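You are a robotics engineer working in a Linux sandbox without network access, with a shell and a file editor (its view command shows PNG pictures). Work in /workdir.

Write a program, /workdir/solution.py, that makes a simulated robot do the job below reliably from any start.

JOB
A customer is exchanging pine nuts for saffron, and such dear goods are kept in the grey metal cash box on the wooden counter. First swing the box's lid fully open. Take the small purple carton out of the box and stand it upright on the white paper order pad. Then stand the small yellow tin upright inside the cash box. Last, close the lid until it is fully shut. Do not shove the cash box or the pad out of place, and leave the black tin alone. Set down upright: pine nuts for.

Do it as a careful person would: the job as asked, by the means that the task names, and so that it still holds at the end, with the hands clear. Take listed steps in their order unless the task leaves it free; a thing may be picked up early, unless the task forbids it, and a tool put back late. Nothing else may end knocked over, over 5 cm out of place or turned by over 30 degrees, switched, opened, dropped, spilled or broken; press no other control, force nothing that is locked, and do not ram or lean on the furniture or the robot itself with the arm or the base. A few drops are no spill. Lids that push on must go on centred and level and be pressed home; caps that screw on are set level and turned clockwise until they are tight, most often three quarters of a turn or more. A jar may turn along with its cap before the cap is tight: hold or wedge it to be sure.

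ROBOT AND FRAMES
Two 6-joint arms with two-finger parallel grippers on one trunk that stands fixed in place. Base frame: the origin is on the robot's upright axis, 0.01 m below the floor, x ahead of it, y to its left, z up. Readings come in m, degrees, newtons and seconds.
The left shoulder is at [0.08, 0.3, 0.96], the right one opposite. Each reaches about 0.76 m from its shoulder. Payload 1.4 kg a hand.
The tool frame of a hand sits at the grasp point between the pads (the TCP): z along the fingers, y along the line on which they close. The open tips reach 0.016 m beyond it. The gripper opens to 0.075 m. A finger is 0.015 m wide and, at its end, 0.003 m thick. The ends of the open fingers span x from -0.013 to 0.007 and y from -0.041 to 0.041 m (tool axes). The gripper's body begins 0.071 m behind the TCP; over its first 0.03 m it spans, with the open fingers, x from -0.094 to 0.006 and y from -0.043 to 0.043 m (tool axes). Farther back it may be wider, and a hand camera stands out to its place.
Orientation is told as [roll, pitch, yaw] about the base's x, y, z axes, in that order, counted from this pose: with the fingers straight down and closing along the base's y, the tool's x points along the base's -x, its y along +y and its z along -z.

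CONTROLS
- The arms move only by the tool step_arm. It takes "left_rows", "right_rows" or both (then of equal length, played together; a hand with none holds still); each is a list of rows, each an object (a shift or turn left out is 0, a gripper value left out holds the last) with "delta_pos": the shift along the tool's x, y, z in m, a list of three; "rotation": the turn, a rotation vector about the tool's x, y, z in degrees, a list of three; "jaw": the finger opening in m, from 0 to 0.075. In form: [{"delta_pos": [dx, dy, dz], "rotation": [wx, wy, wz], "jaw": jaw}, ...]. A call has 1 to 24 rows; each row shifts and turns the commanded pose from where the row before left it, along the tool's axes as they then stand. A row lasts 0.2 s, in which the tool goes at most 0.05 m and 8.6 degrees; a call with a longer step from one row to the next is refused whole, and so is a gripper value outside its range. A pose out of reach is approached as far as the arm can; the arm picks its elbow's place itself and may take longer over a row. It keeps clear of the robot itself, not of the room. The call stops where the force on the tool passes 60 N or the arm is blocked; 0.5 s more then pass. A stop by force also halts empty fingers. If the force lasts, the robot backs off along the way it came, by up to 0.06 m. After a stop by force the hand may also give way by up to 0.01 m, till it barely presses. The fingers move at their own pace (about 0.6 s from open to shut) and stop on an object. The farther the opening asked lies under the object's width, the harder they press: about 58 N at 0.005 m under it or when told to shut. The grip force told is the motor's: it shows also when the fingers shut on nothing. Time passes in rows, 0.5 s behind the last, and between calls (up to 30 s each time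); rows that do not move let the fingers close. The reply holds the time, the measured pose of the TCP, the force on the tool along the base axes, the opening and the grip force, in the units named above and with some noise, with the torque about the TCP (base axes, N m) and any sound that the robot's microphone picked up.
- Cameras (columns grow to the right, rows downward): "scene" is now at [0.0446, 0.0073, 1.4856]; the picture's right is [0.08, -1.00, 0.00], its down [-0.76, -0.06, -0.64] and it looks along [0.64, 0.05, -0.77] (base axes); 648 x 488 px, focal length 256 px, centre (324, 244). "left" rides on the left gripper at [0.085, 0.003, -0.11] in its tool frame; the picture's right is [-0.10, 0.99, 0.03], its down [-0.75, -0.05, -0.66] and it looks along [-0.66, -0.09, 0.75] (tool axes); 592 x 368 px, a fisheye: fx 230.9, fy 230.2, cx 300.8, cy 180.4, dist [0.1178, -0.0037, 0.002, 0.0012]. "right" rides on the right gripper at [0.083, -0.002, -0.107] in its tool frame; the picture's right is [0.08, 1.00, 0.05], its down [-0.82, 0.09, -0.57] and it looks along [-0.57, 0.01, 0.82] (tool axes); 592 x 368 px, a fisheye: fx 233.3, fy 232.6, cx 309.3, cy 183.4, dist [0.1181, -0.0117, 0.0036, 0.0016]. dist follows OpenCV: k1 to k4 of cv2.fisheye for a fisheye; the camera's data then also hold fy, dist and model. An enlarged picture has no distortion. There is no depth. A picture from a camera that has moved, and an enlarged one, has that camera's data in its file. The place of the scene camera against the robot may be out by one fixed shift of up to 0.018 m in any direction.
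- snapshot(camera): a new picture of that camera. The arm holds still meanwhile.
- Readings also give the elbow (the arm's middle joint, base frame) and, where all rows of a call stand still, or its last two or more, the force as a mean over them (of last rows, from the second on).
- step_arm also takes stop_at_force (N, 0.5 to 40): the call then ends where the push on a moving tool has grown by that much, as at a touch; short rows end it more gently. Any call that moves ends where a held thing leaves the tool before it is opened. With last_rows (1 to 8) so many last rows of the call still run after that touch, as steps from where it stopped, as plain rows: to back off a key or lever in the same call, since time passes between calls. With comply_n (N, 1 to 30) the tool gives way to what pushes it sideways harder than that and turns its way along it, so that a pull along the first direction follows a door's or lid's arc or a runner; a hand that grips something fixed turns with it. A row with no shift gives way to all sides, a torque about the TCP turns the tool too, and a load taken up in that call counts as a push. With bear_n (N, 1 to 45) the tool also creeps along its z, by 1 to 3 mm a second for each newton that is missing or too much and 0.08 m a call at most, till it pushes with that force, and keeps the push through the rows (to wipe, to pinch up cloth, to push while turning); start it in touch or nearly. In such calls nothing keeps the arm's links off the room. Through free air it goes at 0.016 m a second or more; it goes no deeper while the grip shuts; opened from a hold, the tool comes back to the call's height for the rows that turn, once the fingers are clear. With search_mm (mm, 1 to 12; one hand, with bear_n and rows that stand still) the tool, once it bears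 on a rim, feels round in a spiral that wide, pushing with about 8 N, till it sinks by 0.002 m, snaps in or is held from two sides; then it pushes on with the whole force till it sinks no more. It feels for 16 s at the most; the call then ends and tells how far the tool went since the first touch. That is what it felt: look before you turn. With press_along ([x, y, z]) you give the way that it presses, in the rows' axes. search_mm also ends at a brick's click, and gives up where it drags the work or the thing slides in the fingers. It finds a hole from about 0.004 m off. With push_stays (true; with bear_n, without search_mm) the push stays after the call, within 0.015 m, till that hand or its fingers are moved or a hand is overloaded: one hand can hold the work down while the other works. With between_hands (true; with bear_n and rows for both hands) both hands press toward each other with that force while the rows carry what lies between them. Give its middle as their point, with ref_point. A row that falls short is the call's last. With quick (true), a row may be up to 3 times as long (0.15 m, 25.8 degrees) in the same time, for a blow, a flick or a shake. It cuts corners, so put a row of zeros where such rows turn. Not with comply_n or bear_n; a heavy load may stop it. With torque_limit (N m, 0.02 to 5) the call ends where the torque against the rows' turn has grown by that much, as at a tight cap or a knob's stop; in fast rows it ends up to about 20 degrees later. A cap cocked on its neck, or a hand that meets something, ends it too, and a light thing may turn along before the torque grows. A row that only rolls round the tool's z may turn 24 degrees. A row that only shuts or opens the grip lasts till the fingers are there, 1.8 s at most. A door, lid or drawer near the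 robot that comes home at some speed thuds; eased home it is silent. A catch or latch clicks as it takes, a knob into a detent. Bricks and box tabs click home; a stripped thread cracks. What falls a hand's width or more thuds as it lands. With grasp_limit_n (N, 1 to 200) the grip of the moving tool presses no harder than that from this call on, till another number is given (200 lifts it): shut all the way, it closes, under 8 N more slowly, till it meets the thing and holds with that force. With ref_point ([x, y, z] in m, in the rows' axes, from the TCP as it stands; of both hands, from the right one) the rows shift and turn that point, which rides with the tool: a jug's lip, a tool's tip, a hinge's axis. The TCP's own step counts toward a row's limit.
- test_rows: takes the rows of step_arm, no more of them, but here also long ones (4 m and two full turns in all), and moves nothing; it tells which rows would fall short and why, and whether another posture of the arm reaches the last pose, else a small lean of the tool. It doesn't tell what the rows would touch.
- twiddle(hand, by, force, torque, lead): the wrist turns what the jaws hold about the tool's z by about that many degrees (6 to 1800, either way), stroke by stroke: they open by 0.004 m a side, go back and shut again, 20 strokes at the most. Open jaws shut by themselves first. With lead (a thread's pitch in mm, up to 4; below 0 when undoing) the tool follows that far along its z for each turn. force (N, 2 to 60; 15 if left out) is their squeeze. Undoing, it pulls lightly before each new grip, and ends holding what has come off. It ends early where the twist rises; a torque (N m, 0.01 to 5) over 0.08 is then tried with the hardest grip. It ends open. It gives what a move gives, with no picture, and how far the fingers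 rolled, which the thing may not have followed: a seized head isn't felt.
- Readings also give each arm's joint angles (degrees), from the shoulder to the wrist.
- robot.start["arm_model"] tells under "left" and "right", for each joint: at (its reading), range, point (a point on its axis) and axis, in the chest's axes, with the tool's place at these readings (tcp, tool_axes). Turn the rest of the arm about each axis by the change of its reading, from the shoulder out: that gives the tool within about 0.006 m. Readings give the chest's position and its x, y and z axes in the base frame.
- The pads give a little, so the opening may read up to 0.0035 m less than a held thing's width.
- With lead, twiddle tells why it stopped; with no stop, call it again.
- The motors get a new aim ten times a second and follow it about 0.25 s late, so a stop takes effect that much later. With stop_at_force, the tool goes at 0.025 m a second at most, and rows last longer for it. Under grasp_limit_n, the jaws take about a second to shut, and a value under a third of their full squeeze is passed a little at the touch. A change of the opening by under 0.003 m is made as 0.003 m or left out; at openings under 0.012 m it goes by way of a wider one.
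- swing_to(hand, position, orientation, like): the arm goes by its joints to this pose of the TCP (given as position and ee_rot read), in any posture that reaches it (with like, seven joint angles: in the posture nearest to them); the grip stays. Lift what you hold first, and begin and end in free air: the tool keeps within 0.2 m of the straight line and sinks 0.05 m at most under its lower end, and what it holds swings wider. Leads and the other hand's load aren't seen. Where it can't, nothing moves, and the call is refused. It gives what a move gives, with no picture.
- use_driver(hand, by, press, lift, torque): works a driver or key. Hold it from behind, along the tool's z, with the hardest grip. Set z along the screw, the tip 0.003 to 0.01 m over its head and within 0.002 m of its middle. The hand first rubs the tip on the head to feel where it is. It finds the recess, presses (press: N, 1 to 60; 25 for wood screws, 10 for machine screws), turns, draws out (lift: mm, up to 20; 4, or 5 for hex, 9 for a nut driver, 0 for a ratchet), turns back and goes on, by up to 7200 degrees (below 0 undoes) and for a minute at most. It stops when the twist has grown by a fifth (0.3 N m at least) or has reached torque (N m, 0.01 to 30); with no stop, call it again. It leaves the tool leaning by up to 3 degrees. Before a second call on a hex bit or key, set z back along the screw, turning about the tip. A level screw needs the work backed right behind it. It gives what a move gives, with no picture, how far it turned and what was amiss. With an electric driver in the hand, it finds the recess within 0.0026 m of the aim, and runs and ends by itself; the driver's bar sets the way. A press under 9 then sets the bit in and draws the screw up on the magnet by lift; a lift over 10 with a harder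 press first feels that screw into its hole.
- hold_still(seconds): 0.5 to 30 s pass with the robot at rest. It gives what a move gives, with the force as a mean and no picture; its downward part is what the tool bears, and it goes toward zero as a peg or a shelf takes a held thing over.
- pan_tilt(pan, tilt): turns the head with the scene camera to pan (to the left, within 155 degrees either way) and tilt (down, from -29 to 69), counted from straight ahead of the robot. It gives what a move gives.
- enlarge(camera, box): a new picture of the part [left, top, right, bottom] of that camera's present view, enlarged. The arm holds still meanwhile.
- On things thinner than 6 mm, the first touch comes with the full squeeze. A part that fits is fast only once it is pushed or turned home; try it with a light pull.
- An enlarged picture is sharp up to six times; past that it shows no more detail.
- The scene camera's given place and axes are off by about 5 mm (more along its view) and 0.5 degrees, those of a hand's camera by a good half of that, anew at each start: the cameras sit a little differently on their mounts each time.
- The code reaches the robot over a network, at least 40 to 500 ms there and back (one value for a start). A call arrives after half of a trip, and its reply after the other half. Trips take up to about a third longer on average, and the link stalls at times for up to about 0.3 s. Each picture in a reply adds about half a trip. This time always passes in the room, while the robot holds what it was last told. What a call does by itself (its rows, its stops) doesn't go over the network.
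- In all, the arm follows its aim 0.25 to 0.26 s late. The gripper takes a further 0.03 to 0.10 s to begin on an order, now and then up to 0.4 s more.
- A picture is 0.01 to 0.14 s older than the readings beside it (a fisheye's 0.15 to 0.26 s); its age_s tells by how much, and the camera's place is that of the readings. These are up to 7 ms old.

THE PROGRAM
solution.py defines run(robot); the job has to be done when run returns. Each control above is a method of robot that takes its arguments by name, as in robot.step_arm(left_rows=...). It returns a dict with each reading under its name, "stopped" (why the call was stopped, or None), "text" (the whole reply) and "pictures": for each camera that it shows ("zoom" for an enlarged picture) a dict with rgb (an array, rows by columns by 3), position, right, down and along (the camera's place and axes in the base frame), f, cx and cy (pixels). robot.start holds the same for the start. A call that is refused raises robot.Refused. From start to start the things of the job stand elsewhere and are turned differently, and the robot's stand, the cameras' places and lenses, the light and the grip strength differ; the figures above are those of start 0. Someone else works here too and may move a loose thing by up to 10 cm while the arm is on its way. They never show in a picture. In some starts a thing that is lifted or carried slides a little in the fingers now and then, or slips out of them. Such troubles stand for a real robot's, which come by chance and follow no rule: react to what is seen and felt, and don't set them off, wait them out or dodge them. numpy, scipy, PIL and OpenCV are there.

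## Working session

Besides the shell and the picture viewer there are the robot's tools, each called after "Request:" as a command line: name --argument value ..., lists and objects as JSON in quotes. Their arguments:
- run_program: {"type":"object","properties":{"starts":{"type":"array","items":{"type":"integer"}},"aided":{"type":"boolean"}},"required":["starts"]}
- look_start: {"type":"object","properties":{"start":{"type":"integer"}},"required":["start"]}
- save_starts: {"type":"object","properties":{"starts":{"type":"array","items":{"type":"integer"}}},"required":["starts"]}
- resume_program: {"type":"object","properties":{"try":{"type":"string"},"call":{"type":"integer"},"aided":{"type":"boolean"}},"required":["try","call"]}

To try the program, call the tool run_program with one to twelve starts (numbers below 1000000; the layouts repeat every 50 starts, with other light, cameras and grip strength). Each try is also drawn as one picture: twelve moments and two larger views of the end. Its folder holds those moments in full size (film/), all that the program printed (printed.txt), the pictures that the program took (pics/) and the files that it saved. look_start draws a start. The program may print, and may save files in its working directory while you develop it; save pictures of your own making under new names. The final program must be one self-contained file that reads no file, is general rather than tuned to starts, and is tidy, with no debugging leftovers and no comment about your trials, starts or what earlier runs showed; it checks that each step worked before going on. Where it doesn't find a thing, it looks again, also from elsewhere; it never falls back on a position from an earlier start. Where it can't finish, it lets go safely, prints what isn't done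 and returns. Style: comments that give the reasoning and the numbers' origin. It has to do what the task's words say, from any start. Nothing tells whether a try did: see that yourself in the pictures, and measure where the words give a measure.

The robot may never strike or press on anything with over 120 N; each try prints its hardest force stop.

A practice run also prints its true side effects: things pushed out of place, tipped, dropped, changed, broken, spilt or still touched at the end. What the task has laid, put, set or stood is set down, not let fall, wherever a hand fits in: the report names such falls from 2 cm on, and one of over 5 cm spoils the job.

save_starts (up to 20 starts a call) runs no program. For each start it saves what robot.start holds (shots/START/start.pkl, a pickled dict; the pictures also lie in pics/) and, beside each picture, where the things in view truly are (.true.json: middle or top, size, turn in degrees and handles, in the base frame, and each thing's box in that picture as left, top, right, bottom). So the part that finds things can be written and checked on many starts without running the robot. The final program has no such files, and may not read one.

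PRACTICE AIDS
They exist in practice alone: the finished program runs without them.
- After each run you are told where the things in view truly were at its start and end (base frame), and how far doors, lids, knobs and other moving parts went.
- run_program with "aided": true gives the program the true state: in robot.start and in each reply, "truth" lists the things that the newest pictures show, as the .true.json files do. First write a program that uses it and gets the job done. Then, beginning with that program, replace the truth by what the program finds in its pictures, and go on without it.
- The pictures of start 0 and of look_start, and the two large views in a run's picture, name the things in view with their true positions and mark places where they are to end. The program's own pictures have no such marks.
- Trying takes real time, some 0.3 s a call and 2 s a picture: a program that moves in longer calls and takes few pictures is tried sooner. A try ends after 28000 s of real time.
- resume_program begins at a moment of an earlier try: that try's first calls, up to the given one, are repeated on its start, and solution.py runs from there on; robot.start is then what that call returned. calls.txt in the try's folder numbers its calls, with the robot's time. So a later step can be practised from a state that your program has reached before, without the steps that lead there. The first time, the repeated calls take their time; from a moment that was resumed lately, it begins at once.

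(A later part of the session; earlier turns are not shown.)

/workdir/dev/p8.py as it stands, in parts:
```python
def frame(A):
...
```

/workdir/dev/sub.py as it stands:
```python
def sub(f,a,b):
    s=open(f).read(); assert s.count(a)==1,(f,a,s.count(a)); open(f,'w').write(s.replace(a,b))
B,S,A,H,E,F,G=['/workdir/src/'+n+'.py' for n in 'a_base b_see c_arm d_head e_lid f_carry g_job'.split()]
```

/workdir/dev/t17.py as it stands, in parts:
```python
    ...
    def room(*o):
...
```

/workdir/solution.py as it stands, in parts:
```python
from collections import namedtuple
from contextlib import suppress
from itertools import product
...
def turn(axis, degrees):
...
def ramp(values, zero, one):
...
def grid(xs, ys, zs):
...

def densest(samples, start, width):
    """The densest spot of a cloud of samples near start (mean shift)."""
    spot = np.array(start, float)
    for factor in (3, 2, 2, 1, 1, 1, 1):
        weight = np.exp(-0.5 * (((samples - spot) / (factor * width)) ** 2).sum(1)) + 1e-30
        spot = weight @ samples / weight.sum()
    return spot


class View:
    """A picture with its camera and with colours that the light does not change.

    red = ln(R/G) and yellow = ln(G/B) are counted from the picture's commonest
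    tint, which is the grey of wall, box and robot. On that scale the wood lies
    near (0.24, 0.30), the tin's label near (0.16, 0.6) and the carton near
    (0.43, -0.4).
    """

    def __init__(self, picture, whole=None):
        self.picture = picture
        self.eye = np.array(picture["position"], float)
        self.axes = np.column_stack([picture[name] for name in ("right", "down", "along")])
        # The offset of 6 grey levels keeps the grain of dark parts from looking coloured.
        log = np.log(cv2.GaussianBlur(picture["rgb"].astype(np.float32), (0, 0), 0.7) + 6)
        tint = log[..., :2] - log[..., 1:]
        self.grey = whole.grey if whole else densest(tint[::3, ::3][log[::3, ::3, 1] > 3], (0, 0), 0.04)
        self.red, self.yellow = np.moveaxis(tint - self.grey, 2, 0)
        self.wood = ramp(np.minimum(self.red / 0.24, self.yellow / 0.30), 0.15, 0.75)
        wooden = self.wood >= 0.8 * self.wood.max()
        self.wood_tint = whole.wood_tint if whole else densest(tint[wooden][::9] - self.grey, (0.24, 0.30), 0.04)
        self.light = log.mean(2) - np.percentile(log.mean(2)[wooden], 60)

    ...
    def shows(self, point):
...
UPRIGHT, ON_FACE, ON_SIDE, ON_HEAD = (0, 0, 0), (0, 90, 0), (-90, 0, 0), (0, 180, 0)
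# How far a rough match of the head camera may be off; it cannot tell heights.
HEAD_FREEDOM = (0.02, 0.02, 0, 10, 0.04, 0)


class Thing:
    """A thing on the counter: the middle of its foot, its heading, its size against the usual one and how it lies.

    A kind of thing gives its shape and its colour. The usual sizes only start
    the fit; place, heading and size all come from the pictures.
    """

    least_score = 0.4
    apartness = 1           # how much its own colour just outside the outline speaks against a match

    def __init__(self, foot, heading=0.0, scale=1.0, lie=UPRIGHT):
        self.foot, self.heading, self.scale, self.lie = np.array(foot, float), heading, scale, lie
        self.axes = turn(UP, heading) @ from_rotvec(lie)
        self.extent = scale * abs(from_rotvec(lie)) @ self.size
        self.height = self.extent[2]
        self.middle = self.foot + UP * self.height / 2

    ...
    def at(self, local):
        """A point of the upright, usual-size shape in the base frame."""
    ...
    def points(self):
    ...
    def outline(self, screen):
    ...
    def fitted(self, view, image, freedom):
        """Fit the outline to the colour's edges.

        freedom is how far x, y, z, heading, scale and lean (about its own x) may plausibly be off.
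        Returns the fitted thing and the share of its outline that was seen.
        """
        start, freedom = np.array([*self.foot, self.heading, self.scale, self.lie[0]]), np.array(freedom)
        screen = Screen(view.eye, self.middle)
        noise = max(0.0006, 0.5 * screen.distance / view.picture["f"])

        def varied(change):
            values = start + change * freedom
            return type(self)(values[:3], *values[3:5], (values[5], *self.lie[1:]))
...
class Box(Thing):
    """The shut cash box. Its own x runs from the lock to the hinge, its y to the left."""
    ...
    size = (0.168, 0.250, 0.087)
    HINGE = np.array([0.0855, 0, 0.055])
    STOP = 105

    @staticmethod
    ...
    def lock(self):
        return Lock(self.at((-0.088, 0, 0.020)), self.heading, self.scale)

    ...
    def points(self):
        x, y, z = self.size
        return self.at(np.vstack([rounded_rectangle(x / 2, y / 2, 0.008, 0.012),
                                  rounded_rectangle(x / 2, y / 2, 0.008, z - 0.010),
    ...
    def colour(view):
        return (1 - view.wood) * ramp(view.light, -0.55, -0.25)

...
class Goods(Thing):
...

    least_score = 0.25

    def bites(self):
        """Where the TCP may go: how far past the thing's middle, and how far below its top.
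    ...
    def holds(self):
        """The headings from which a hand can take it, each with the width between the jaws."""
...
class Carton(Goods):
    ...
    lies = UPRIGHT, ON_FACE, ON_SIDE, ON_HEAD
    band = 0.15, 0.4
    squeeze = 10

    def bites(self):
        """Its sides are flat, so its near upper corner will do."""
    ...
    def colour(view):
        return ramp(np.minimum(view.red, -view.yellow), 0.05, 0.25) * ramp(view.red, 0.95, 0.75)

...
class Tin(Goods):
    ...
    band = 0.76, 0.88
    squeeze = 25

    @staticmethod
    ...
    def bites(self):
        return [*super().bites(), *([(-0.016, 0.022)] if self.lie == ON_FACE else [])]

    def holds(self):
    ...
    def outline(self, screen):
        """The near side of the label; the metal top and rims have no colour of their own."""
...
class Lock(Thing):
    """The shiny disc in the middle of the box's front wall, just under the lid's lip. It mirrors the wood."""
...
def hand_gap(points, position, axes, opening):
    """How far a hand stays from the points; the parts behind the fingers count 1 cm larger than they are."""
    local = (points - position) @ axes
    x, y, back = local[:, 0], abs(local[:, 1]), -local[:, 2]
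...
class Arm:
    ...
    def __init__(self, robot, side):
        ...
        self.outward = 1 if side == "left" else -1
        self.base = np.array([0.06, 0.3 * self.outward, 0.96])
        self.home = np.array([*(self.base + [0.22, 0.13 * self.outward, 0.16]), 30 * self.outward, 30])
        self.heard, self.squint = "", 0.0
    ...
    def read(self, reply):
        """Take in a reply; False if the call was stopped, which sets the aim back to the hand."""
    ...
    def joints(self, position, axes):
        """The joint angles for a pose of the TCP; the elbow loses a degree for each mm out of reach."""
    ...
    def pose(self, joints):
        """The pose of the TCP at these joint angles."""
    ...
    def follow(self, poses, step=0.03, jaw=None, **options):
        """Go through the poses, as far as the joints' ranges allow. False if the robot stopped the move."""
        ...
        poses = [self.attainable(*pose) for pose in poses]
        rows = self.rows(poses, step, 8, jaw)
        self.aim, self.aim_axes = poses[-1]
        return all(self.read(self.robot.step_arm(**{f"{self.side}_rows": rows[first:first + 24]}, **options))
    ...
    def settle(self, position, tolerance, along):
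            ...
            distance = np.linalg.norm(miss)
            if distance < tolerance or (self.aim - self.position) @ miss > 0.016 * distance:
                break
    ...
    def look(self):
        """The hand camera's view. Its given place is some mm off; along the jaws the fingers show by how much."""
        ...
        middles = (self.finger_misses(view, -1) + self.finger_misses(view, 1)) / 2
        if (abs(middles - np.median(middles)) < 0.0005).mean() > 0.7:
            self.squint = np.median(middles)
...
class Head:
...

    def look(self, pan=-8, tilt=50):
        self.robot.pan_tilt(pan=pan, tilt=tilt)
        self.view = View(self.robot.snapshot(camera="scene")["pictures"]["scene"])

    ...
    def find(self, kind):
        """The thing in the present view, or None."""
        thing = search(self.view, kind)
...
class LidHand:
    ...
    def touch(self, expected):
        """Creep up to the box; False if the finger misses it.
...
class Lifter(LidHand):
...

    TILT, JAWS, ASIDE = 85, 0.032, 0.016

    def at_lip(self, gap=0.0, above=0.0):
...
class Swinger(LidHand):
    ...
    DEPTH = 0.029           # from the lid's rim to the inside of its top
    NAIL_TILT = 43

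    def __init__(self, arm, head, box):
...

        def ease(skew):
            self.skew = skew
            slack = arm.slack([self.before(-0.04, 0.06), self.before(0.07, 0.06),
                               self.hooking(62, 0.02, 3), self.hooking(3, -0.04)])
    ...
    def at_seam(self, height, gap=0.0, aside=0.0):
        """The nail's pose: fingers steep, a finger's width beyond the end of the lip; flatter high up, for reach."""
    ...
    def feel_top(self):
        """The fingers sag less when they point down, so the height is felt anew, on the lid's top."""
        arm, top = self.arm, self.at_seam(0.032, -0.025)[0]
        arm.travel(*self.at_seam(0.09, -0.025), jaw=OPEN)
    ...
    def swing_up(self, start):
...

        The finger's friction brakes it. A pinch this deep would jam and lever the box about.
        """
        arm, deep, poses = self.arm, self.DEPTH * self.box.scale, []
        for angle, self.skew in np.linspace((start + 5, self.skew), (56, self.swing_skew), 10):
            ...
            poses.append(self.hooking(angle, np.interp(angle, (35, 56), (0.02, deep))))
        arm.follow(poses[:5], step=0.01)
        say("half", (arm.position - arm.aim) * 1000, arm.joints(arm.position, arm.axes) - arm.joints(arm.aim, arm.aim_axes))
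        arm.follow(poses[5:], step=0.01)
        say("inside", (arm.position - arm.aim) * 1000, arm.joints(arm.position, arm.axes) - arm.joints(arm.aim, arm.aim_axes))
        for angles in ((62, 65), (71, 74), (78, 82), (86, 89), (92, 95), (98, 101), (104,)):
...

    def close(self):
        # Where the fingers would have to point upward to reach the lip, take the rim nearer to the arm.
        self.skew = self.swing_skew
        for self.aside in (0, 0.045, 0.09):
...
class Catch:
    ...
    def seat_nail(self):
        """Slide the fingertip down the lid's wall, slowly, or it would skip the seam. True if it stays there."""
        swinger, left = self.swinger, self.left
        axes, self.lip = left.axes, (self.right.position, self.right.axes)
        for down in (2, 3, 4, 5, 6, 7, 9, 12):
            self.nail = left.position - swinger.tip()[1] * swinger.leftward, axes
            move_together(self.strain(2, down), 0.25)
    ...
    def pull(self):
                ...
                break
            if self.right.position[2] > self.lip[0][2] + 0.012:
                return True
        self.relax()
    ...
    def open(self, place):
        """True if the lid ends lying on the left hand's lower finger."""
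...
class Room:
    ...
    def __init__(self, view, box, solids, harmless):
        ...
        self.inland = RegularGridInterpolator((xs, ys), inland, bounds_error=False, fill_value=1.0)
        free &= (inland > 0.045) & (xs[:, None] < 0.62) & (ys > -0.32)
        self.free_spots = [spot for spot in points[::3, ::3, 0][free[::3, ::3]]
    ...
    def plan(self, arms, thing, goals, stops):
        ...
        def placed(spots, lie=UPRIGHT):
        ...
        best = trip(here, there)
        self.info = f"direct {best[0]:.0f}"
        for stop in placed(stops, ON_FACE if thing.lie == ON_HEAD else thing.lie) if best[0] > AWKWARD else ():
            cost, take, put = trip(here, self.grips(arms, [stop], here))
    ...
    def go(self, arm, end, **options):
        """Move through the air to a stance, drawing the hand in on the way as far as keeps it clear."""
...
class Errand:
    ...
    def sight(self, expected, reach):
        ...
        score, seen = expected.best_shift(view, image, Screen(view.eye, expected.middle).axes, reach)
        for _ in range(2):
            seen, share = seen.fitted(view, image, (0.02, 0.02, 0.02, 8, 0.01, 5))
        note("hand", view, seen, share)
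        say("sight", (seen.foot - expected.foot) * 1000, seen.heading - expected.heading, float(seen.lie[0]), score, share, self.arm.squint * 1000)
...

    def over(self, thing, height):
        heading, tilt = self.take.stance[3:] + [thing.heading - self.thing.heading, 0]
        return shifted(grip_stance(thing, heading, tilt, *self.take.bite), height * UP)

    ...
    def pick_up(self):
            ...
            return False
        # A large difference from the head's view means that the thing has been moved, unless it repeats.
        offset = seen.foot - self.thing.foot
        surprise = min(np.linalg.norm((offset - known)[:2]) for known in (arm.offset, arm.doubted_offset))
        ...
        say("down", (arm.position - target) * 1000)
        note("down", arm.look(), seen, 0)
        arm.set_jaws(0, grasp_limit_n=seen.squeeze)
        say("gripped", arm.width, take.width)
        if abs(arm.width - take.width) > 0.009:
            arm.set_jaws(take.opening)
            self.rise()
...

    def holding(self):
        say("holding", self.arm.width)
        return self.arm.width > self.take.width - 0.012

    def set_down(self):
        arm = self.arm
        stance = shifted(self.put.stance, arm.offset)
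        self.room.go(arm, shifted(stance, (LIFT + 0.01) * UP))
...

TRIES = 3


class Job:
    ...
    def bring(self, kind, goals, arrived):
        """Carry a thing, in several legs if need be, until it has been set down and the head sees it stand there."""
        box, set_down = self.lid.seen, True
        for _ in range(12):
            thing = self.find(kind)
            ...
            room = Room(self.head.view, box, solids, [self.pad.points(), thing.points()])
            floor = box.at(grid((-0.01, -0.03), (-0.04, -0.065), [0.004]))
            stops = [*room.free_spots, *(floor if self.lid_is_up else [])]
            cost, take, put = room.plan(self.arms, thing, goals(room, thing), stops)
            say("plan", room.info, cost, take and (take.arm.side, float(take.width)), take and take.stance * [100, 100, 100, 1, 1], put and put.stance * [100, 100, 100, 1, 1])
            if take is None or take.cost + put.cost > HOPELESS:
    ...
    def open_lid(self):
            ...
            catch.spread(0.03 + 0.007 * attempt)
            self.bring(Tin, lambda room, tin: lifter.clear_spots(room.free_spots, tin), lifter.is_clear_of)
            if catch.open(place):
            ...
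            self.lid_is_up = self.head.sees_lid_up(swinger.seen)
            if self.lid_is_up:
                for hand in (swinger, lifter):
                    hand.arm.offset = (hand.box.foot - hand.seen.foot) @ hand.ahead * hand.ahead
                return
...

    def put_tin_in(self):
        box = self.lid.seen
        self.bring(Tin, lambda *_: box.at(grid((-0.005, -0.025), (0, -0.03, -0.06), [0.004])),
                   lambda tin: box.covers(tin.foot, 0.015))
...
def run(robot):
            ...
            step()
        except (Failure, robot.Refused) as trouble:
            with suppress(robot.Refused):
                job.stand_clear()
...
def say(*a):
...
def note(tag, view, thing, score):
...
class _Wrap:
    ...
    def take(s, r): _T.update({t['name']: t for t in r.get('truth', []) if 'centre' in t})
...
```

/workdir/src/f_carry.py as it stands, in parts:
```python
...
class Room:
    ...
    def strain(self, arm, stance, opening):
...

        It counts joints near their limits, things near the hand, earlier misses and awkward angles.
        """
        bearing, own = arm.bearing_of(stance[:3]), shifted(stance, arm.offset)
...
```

```bash
cd /workdir; cat > /tmp/e.py <<'E'
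exec(open('dev/sub.py').read())
sub(B,'''from collections import namedtuple
''','''"""Exchange the saffron carton in the cash box for the tin of pine nuts.

1. Open the lid. Its catch holds more than the box weighs, so the left hand
   keeps the box down by the seam while the right one tugs at the lid's lip.
   The left hand then leads the lid to its stop.
2. Stand the purple carton on the order pad.
3. Stand the yellow tin in the box.
4. Let the lid down and see that its catch clicks.

The head camera finds the things by colour and outline. The arms are soft and
misread their pose, so each hand takes its last aim with its own camera and
finds heights by touch. Forces come from aiming the soft joints beyond the pose.
After each step the head looks again; what has slipped or been moved is found
anew and, if it lies, stood up.

Lengths are in m, angles in degrees and forces in N, in the base frame.
"""

from collections import namedtuple
''')
# seeing
sub(S,'''        self.wood = ramp(np.minimum(self.red / 0.24, self.yellow / 0.30), 0.15, 0.75)
''','''        self.wood = ramp(np.minimum(self.red / WOOD[0], self.yellow / WOOD[1]), 0.15, 0.75)
''')
sub(S,'''densest(tint[wooden][::9] - self.grey, (0.24, 0.30), 0.04)
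''','''densest(tint[wooden][::9] - self.grey, WOOD, 0.04)
        # Brightness counts from the wood's own, which takes the exposure out.
''')
sub(S,'''def densest(samples''','''WOOD = (0.24, 0.30)         # the counter's red and yellow, on the scale that View explains


def densest(samples''')
sub(S,'''On that scale the wood lies
    near (0.24, 0.30), the tin's label near (0.16, 0.6) and the carton near
    (0.43, -0.4).
''','''On that scale the tin's label
    lies near (0.16, 0.6) and the carton near (0.43, -0.4). The colour tests ramp
    from 0 to 1 about halfway between a thing and what surrounds it.
''')
sub(S,'''    least_score = 0.4
    apartness = 1 ''','''    least_score = 0.4       # a perfect match scores 1; print and partial cover take from that
    apartness = 1 ''')
sub(S,'''        noise = max(0.0006, 0.5''','''        # An edge is good to half a pixel, the shape itself to 0.6 mm.
        noise = max(0.0006, 0.5''')
sub(S,'''    HINGE = np.array([0.0855, 0, 0.055])
    STOP = 105
''','''    HINGE = np.array([0.0855, 0, 0.055])    # just behind the top of the rear wall
    STOP = 105              # the lid's angle when it is fully open
''')
sub(S,'''        return Lock(self.at((-0.088''','''        """It stands 4 mm proud of the front wall, with its lower edge 2 cm up."""
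        return Lock(self.at((-0.088''')
sub(S,'''        x, y, z = self.size
        return self.at(np.vstack''','''        """Its corners are rounded and its top is bevelled; the lowest 12 mm lie in shadow."""
        x, y, z = self.size
        return self.at(np.vstack''')
sub(S,'''        return (1 - view.wood) * ramp(view.light, -0.55, -0.25)''','''        """Grey, and lighter than the robot or the black tin."""
        return (1 - view.wood) * ramp(view.light, -0.55, -0.25)''')
sub(S,'''    least_score = 0.25

''','''    least_score = 0.25      # much of them is print

''')
sub(S,'''    band = 0.15, 0.4
    squeeze = 10
''','''    band = 0.15, 0.4        # shares of its height
    squeeze = 10            # ample for its weight, and little enough for thin card
''')
sub(S,'''    squeeze = 25
''','''    squeeze = 25            # sheet metal bears it, and the pads touch it only along a line
''')
sub(S,'''        return ramp(np.minimum(view.red, -view.yellow), 0.05''','''        """Purple: more red and more blue than green."""
        return ramp(np.minimum(view.red, -view.yellow), 0.05''')
sub(S,'''        return [*super().bites(), *([(-0.016''','''        """Lying, it can be taken near its end."""
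        return [*super().bites(), *([(-0.016''')
# arm
sub(A,'''    """How far a hand stays from the points; the parts behind the fingers count 1 cm larger than they are."""
''','''    """How far a hand stays from the points.

    The shape follows the gripper's given measures; the parts behind the fingers
    count 1 cm larger than they are, for the error of the hand's turn.
    """
''')
sub(A,'''        self.home = np.array([*(self.base''','''        # The stance at rest: above all things, and beside the head camera's view of them.
        self.home = np.array([*(self.base''')
sub(A,'''        self.base = np.array([0.06''','''        # The first joint's axis, just behind the shoulder.
        self.base = np.array([0.06''')
sub(A,'''        rows = self.rows(poses, step, 8, jaw)
''','''        # The robot takes 8.6 degrees a row and 24 rows a call.
        rows = self.rows(poses, step, 8, jaw)
''')
sub(A,'''            if distance < tolerance or (self.aim''','''            # An aim that leads by 16 mm has overcome all friction, so then something is in the way.
            if distance < tolerance or (self.aim''')
sub(A,'''        if (abs(middles - np.median''','''        # Against a dark background the edges scatter; then the last value holds.
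        if (abs(middles - np.median''')
# head
sub(H,'''    def look(self, pan=-8, tilt=50):
''','''    def look(self, pan=-8, tilt=50):
        """Unless told otherwise, at the middle of the part of the counter that the arms reach."""
''')
sub(H,'''        """The thing in the present view, or None."""''','''        """The thing in the present view, or None unless a quarter of its outline shows."""''')
# lid
sub(E,'''    TILT, JAWS, ASIDE = 85, 0.032, 0.016
''','''    TILT = 85               # nearly level, so that the pads lie flat on the lip
    JAWS = 0.032            # the lip and 11 mm of play above and below it
    ASIDE = 0.016           # near the left hand, so that the two forces do not tip the box
''')
sub(E,'''    NAIL_TILT = 43
''','''    NAIL_TILT = 43          # steep enough to press down on the box's wall, flat enough to enter the seam
''')
sub(E,'''        def ease(skew):
''','''        def ease(skew):
            """Joints far from their limits, a straight wrist, and the open lid within reach of level fingers."""
''')
sub(E,'''        arm, top = self.arm, self.at_seam(0.032, -0.025)[0]''','''        arm, top = self.arm, self.at_seam(Box.size[2] - Box.HINGE[2], -0.025)[0]''')
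sub(E,'''        arm.follow(poses[:5], step=0.01)
        say("half", (arm.position - arm.aim) * 1000, arm.joints(arm.position, arm.axes) - arm.joints(arm.aim, arm.aim_axes))
        arm.follow(poses[5:], step=0.01)
''','''        for part in (poses[:5], poses[5:]):
            arm.follow(part, step=0.01)
''')
sub(E,'''        The finger's friction brakes it. A pinch this deep would jam and lever the box about.
''','''        The finger's friction brakes it. A pinch this deep would jam and lever the box about.
        The calls are short, so that the soft arm catches up with the arc in the pause after each.
''')
sub(E,'''        """Slide the fingertip down the lid's wall, slowly, or it would skip the seam. True if it stays there."""
''','''        """Slide the fingertip down the lid's wall, slowly, or it would skip the seam. True if it stays there.

        Under load the hand reads some mm low; a tip that has skipped goes down by some cm.
        """
''')
sub(E,'''            if self.right.position[2] > self.lip[0][2] + 0.012:
''','''            # Back at rest, the hand is this much higher only if the lid has come with it.
            if self.right.position[2] > self.lip[0][2] + 0.012:
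''')
sub(E,'''    def close(self):
''','''    def close(self):
        """Let the lid down, with a deeper pinch at each try, and press it if its weight has not made it click."""
''')
# carrying
sub(F,'''        note("down", arm.look(), seen, 0)
''','')
sub(F,'''        self.info = f"direct {best[0]:.0f}"
''','')
sub(G,'''say("plan", room.info, cost''','''say("plan", cost''')
sub(F,'''        free &= (inland > 0.045)''','''        # A free spot is within the arms' reach and has room for half the carton's diagonal and an error of aim.
        free &= (inland > 0.045)''')
sub(F,'''        It counts joints near their limits, things near the hand, earlier misses and awkward angles.
''','''        It counts joints near their limits, lack of spare reach, things near the hand, earlier
        misses and awkward angles. The weights only rank them: an easy stance costs
        under 10, and each mm by which the hand would graze something costs 3.
''')
sub(F,'''        for stop in placed(stops, ON_FACE''','''        # Each further leg costs 20, for the risk of another slip.
        for stop in placed(stops, ON_FACE''')
sub(F,'''        for _ in range(2):
            seen, share = seen.fitted(view, image, (0.02, 0.02, 0.02, 8, 0.01, 5))
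''','''        for _ in range(2):
            seen, share = seen.fitted(view, image, HAND_FREEDOM)
''')
sub(S,'''# How far a rough match of the head camera may be off; it cannot tell heights.
HEAD_FREEDOM = (0.02, 0.02, 0, 10, 0.04, 0)
''','''# How far a rough match may be off (see Thing.fitted). The head cannot tell heights, so it finds
# the size; a hand takes that over, and finds the height and its own lean.
HEAD_FREEDOM, HAND_FREEDOM = (0.02, 0.02, 0, 10, 0.04, 0), (0.02, 0.02, 0.02, 8, 0.01, 5)
''')
sub(F,'''        # A large difference from the head's view means that the thing has been moved, unless it repeats.
''','''        # Head and hand disagree by up to 28 mm. More means that the thing has been moved, unless it repeats.
''')
sub(F,'''        if abs(arm.width - take.width) > 0.009:
''','''        # The pads give 3.5 mm, and the head misjudges sizes by some percent.
        if abs(arm.width - take.width) > 0.009:
''')
sub(F,'''    def set_down(self):
''','''    def set_down(self):
        """Lower the thing until it stands, take the push off and let go. False if it has slipped out."""
''')
sub(F,'''    def holding(self):
''','''    def holding(self):
        """Jaws that have lost their thing close further."""
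''')
sub(F,'''    def over(self, thing, height):
''','''    def over(self, thing, height):
        """The stance so high above the planned grip, on the thing as it is seen now."""
''')
# job
sub(G,'''TRIES = 3
''','''TRIES = 3                   # at the lid; each of them nudges the box by some mm
LEGS = 12                   # for one thing: standing it up takes three at most, and it may slip or be moved again
''')
sub(G,'''for _ in range(12):''','''for _ in range(LEGS):''')
sub(G,'''            floor = box.at(grid((-0.01''','''            # Both hands reach the near right quarter of the box's floor, which is 4 mm thick.
            floor = box.at(grid((-0.01''')
sub(G,'''            self.bring(Tin, lambda room, tin: lifter''','''            # The tin is set aside only if it stands where the right hand has to work.
            self.bring(Tin, lambda room, tin: lifter''')
sub(G,'''            if self.lid_is_up:
                for hand''','''            if self.lid_is_up:
                # The touches have told each arm how far the head's distances are off.
                for hand''')
sub(G,'''    def put_tin_in(self):
''','''    def put_tin_in(self):
        """Near the box's middle, where the lid's top clears it and the jaws clear the walls."""
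''')
sub(G,'''        except (Failure, robot.Refused) as trouble:
''','''        except Exception as trouble:    # a Failure, a refused call or a picture that makes no sense
''')
E
python /tmp/e.py
cat > dev/final.sh <<'E'
cd /workdir; cat src/[a-z]_*.py | grep -vE '^\s*(say|say_lie|note)\(|: say\(' > solution.py; python dev/chk.py x
awk 'length>120{print FILENAME": "FNR": "length}' solution.py; grep -nE 'say|note\(|print' solution.py; wc -l solution.py
E
sh dev/final.sh; python -m pyflakes solution.py 2>&1 | head; python -m pycodestyle --max-line-length=120 solution.py 2>&1 | head
```

```text
UNKNOWN {'Refused'}
unused {'_', 'run'}
203:    least_score = 0.4       # a perfect match scores 1; print and partial cover take from that
226:        """Whether the points lie over the thing's footprint, by at least the margin."""
362:    """A thing that is carried, and so may slip and fall over. A band of print round its sides tells its top."""
364:    least_score = 0.25      # much of them is print
378:        """1 if the print shows where it should, -1 if at the other end, 0 if at neither or at both."""
388:        """Fit it in each way that it may lie. It is upright unless outline and print clearly speak against that."""
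1609:            print(f"Not done: {', '.join(name for name, _ in steps[number:])} ({trouble}).")
1611:    print("Done.")
1611 solution.py
python3.13: No module named pyflakes
python3.13: No module named pycodestyle
```

```bash
cd /workdir; cp -r src old/src_101; cp solution.py old/solution_101.py
```

```text
(no output)
```

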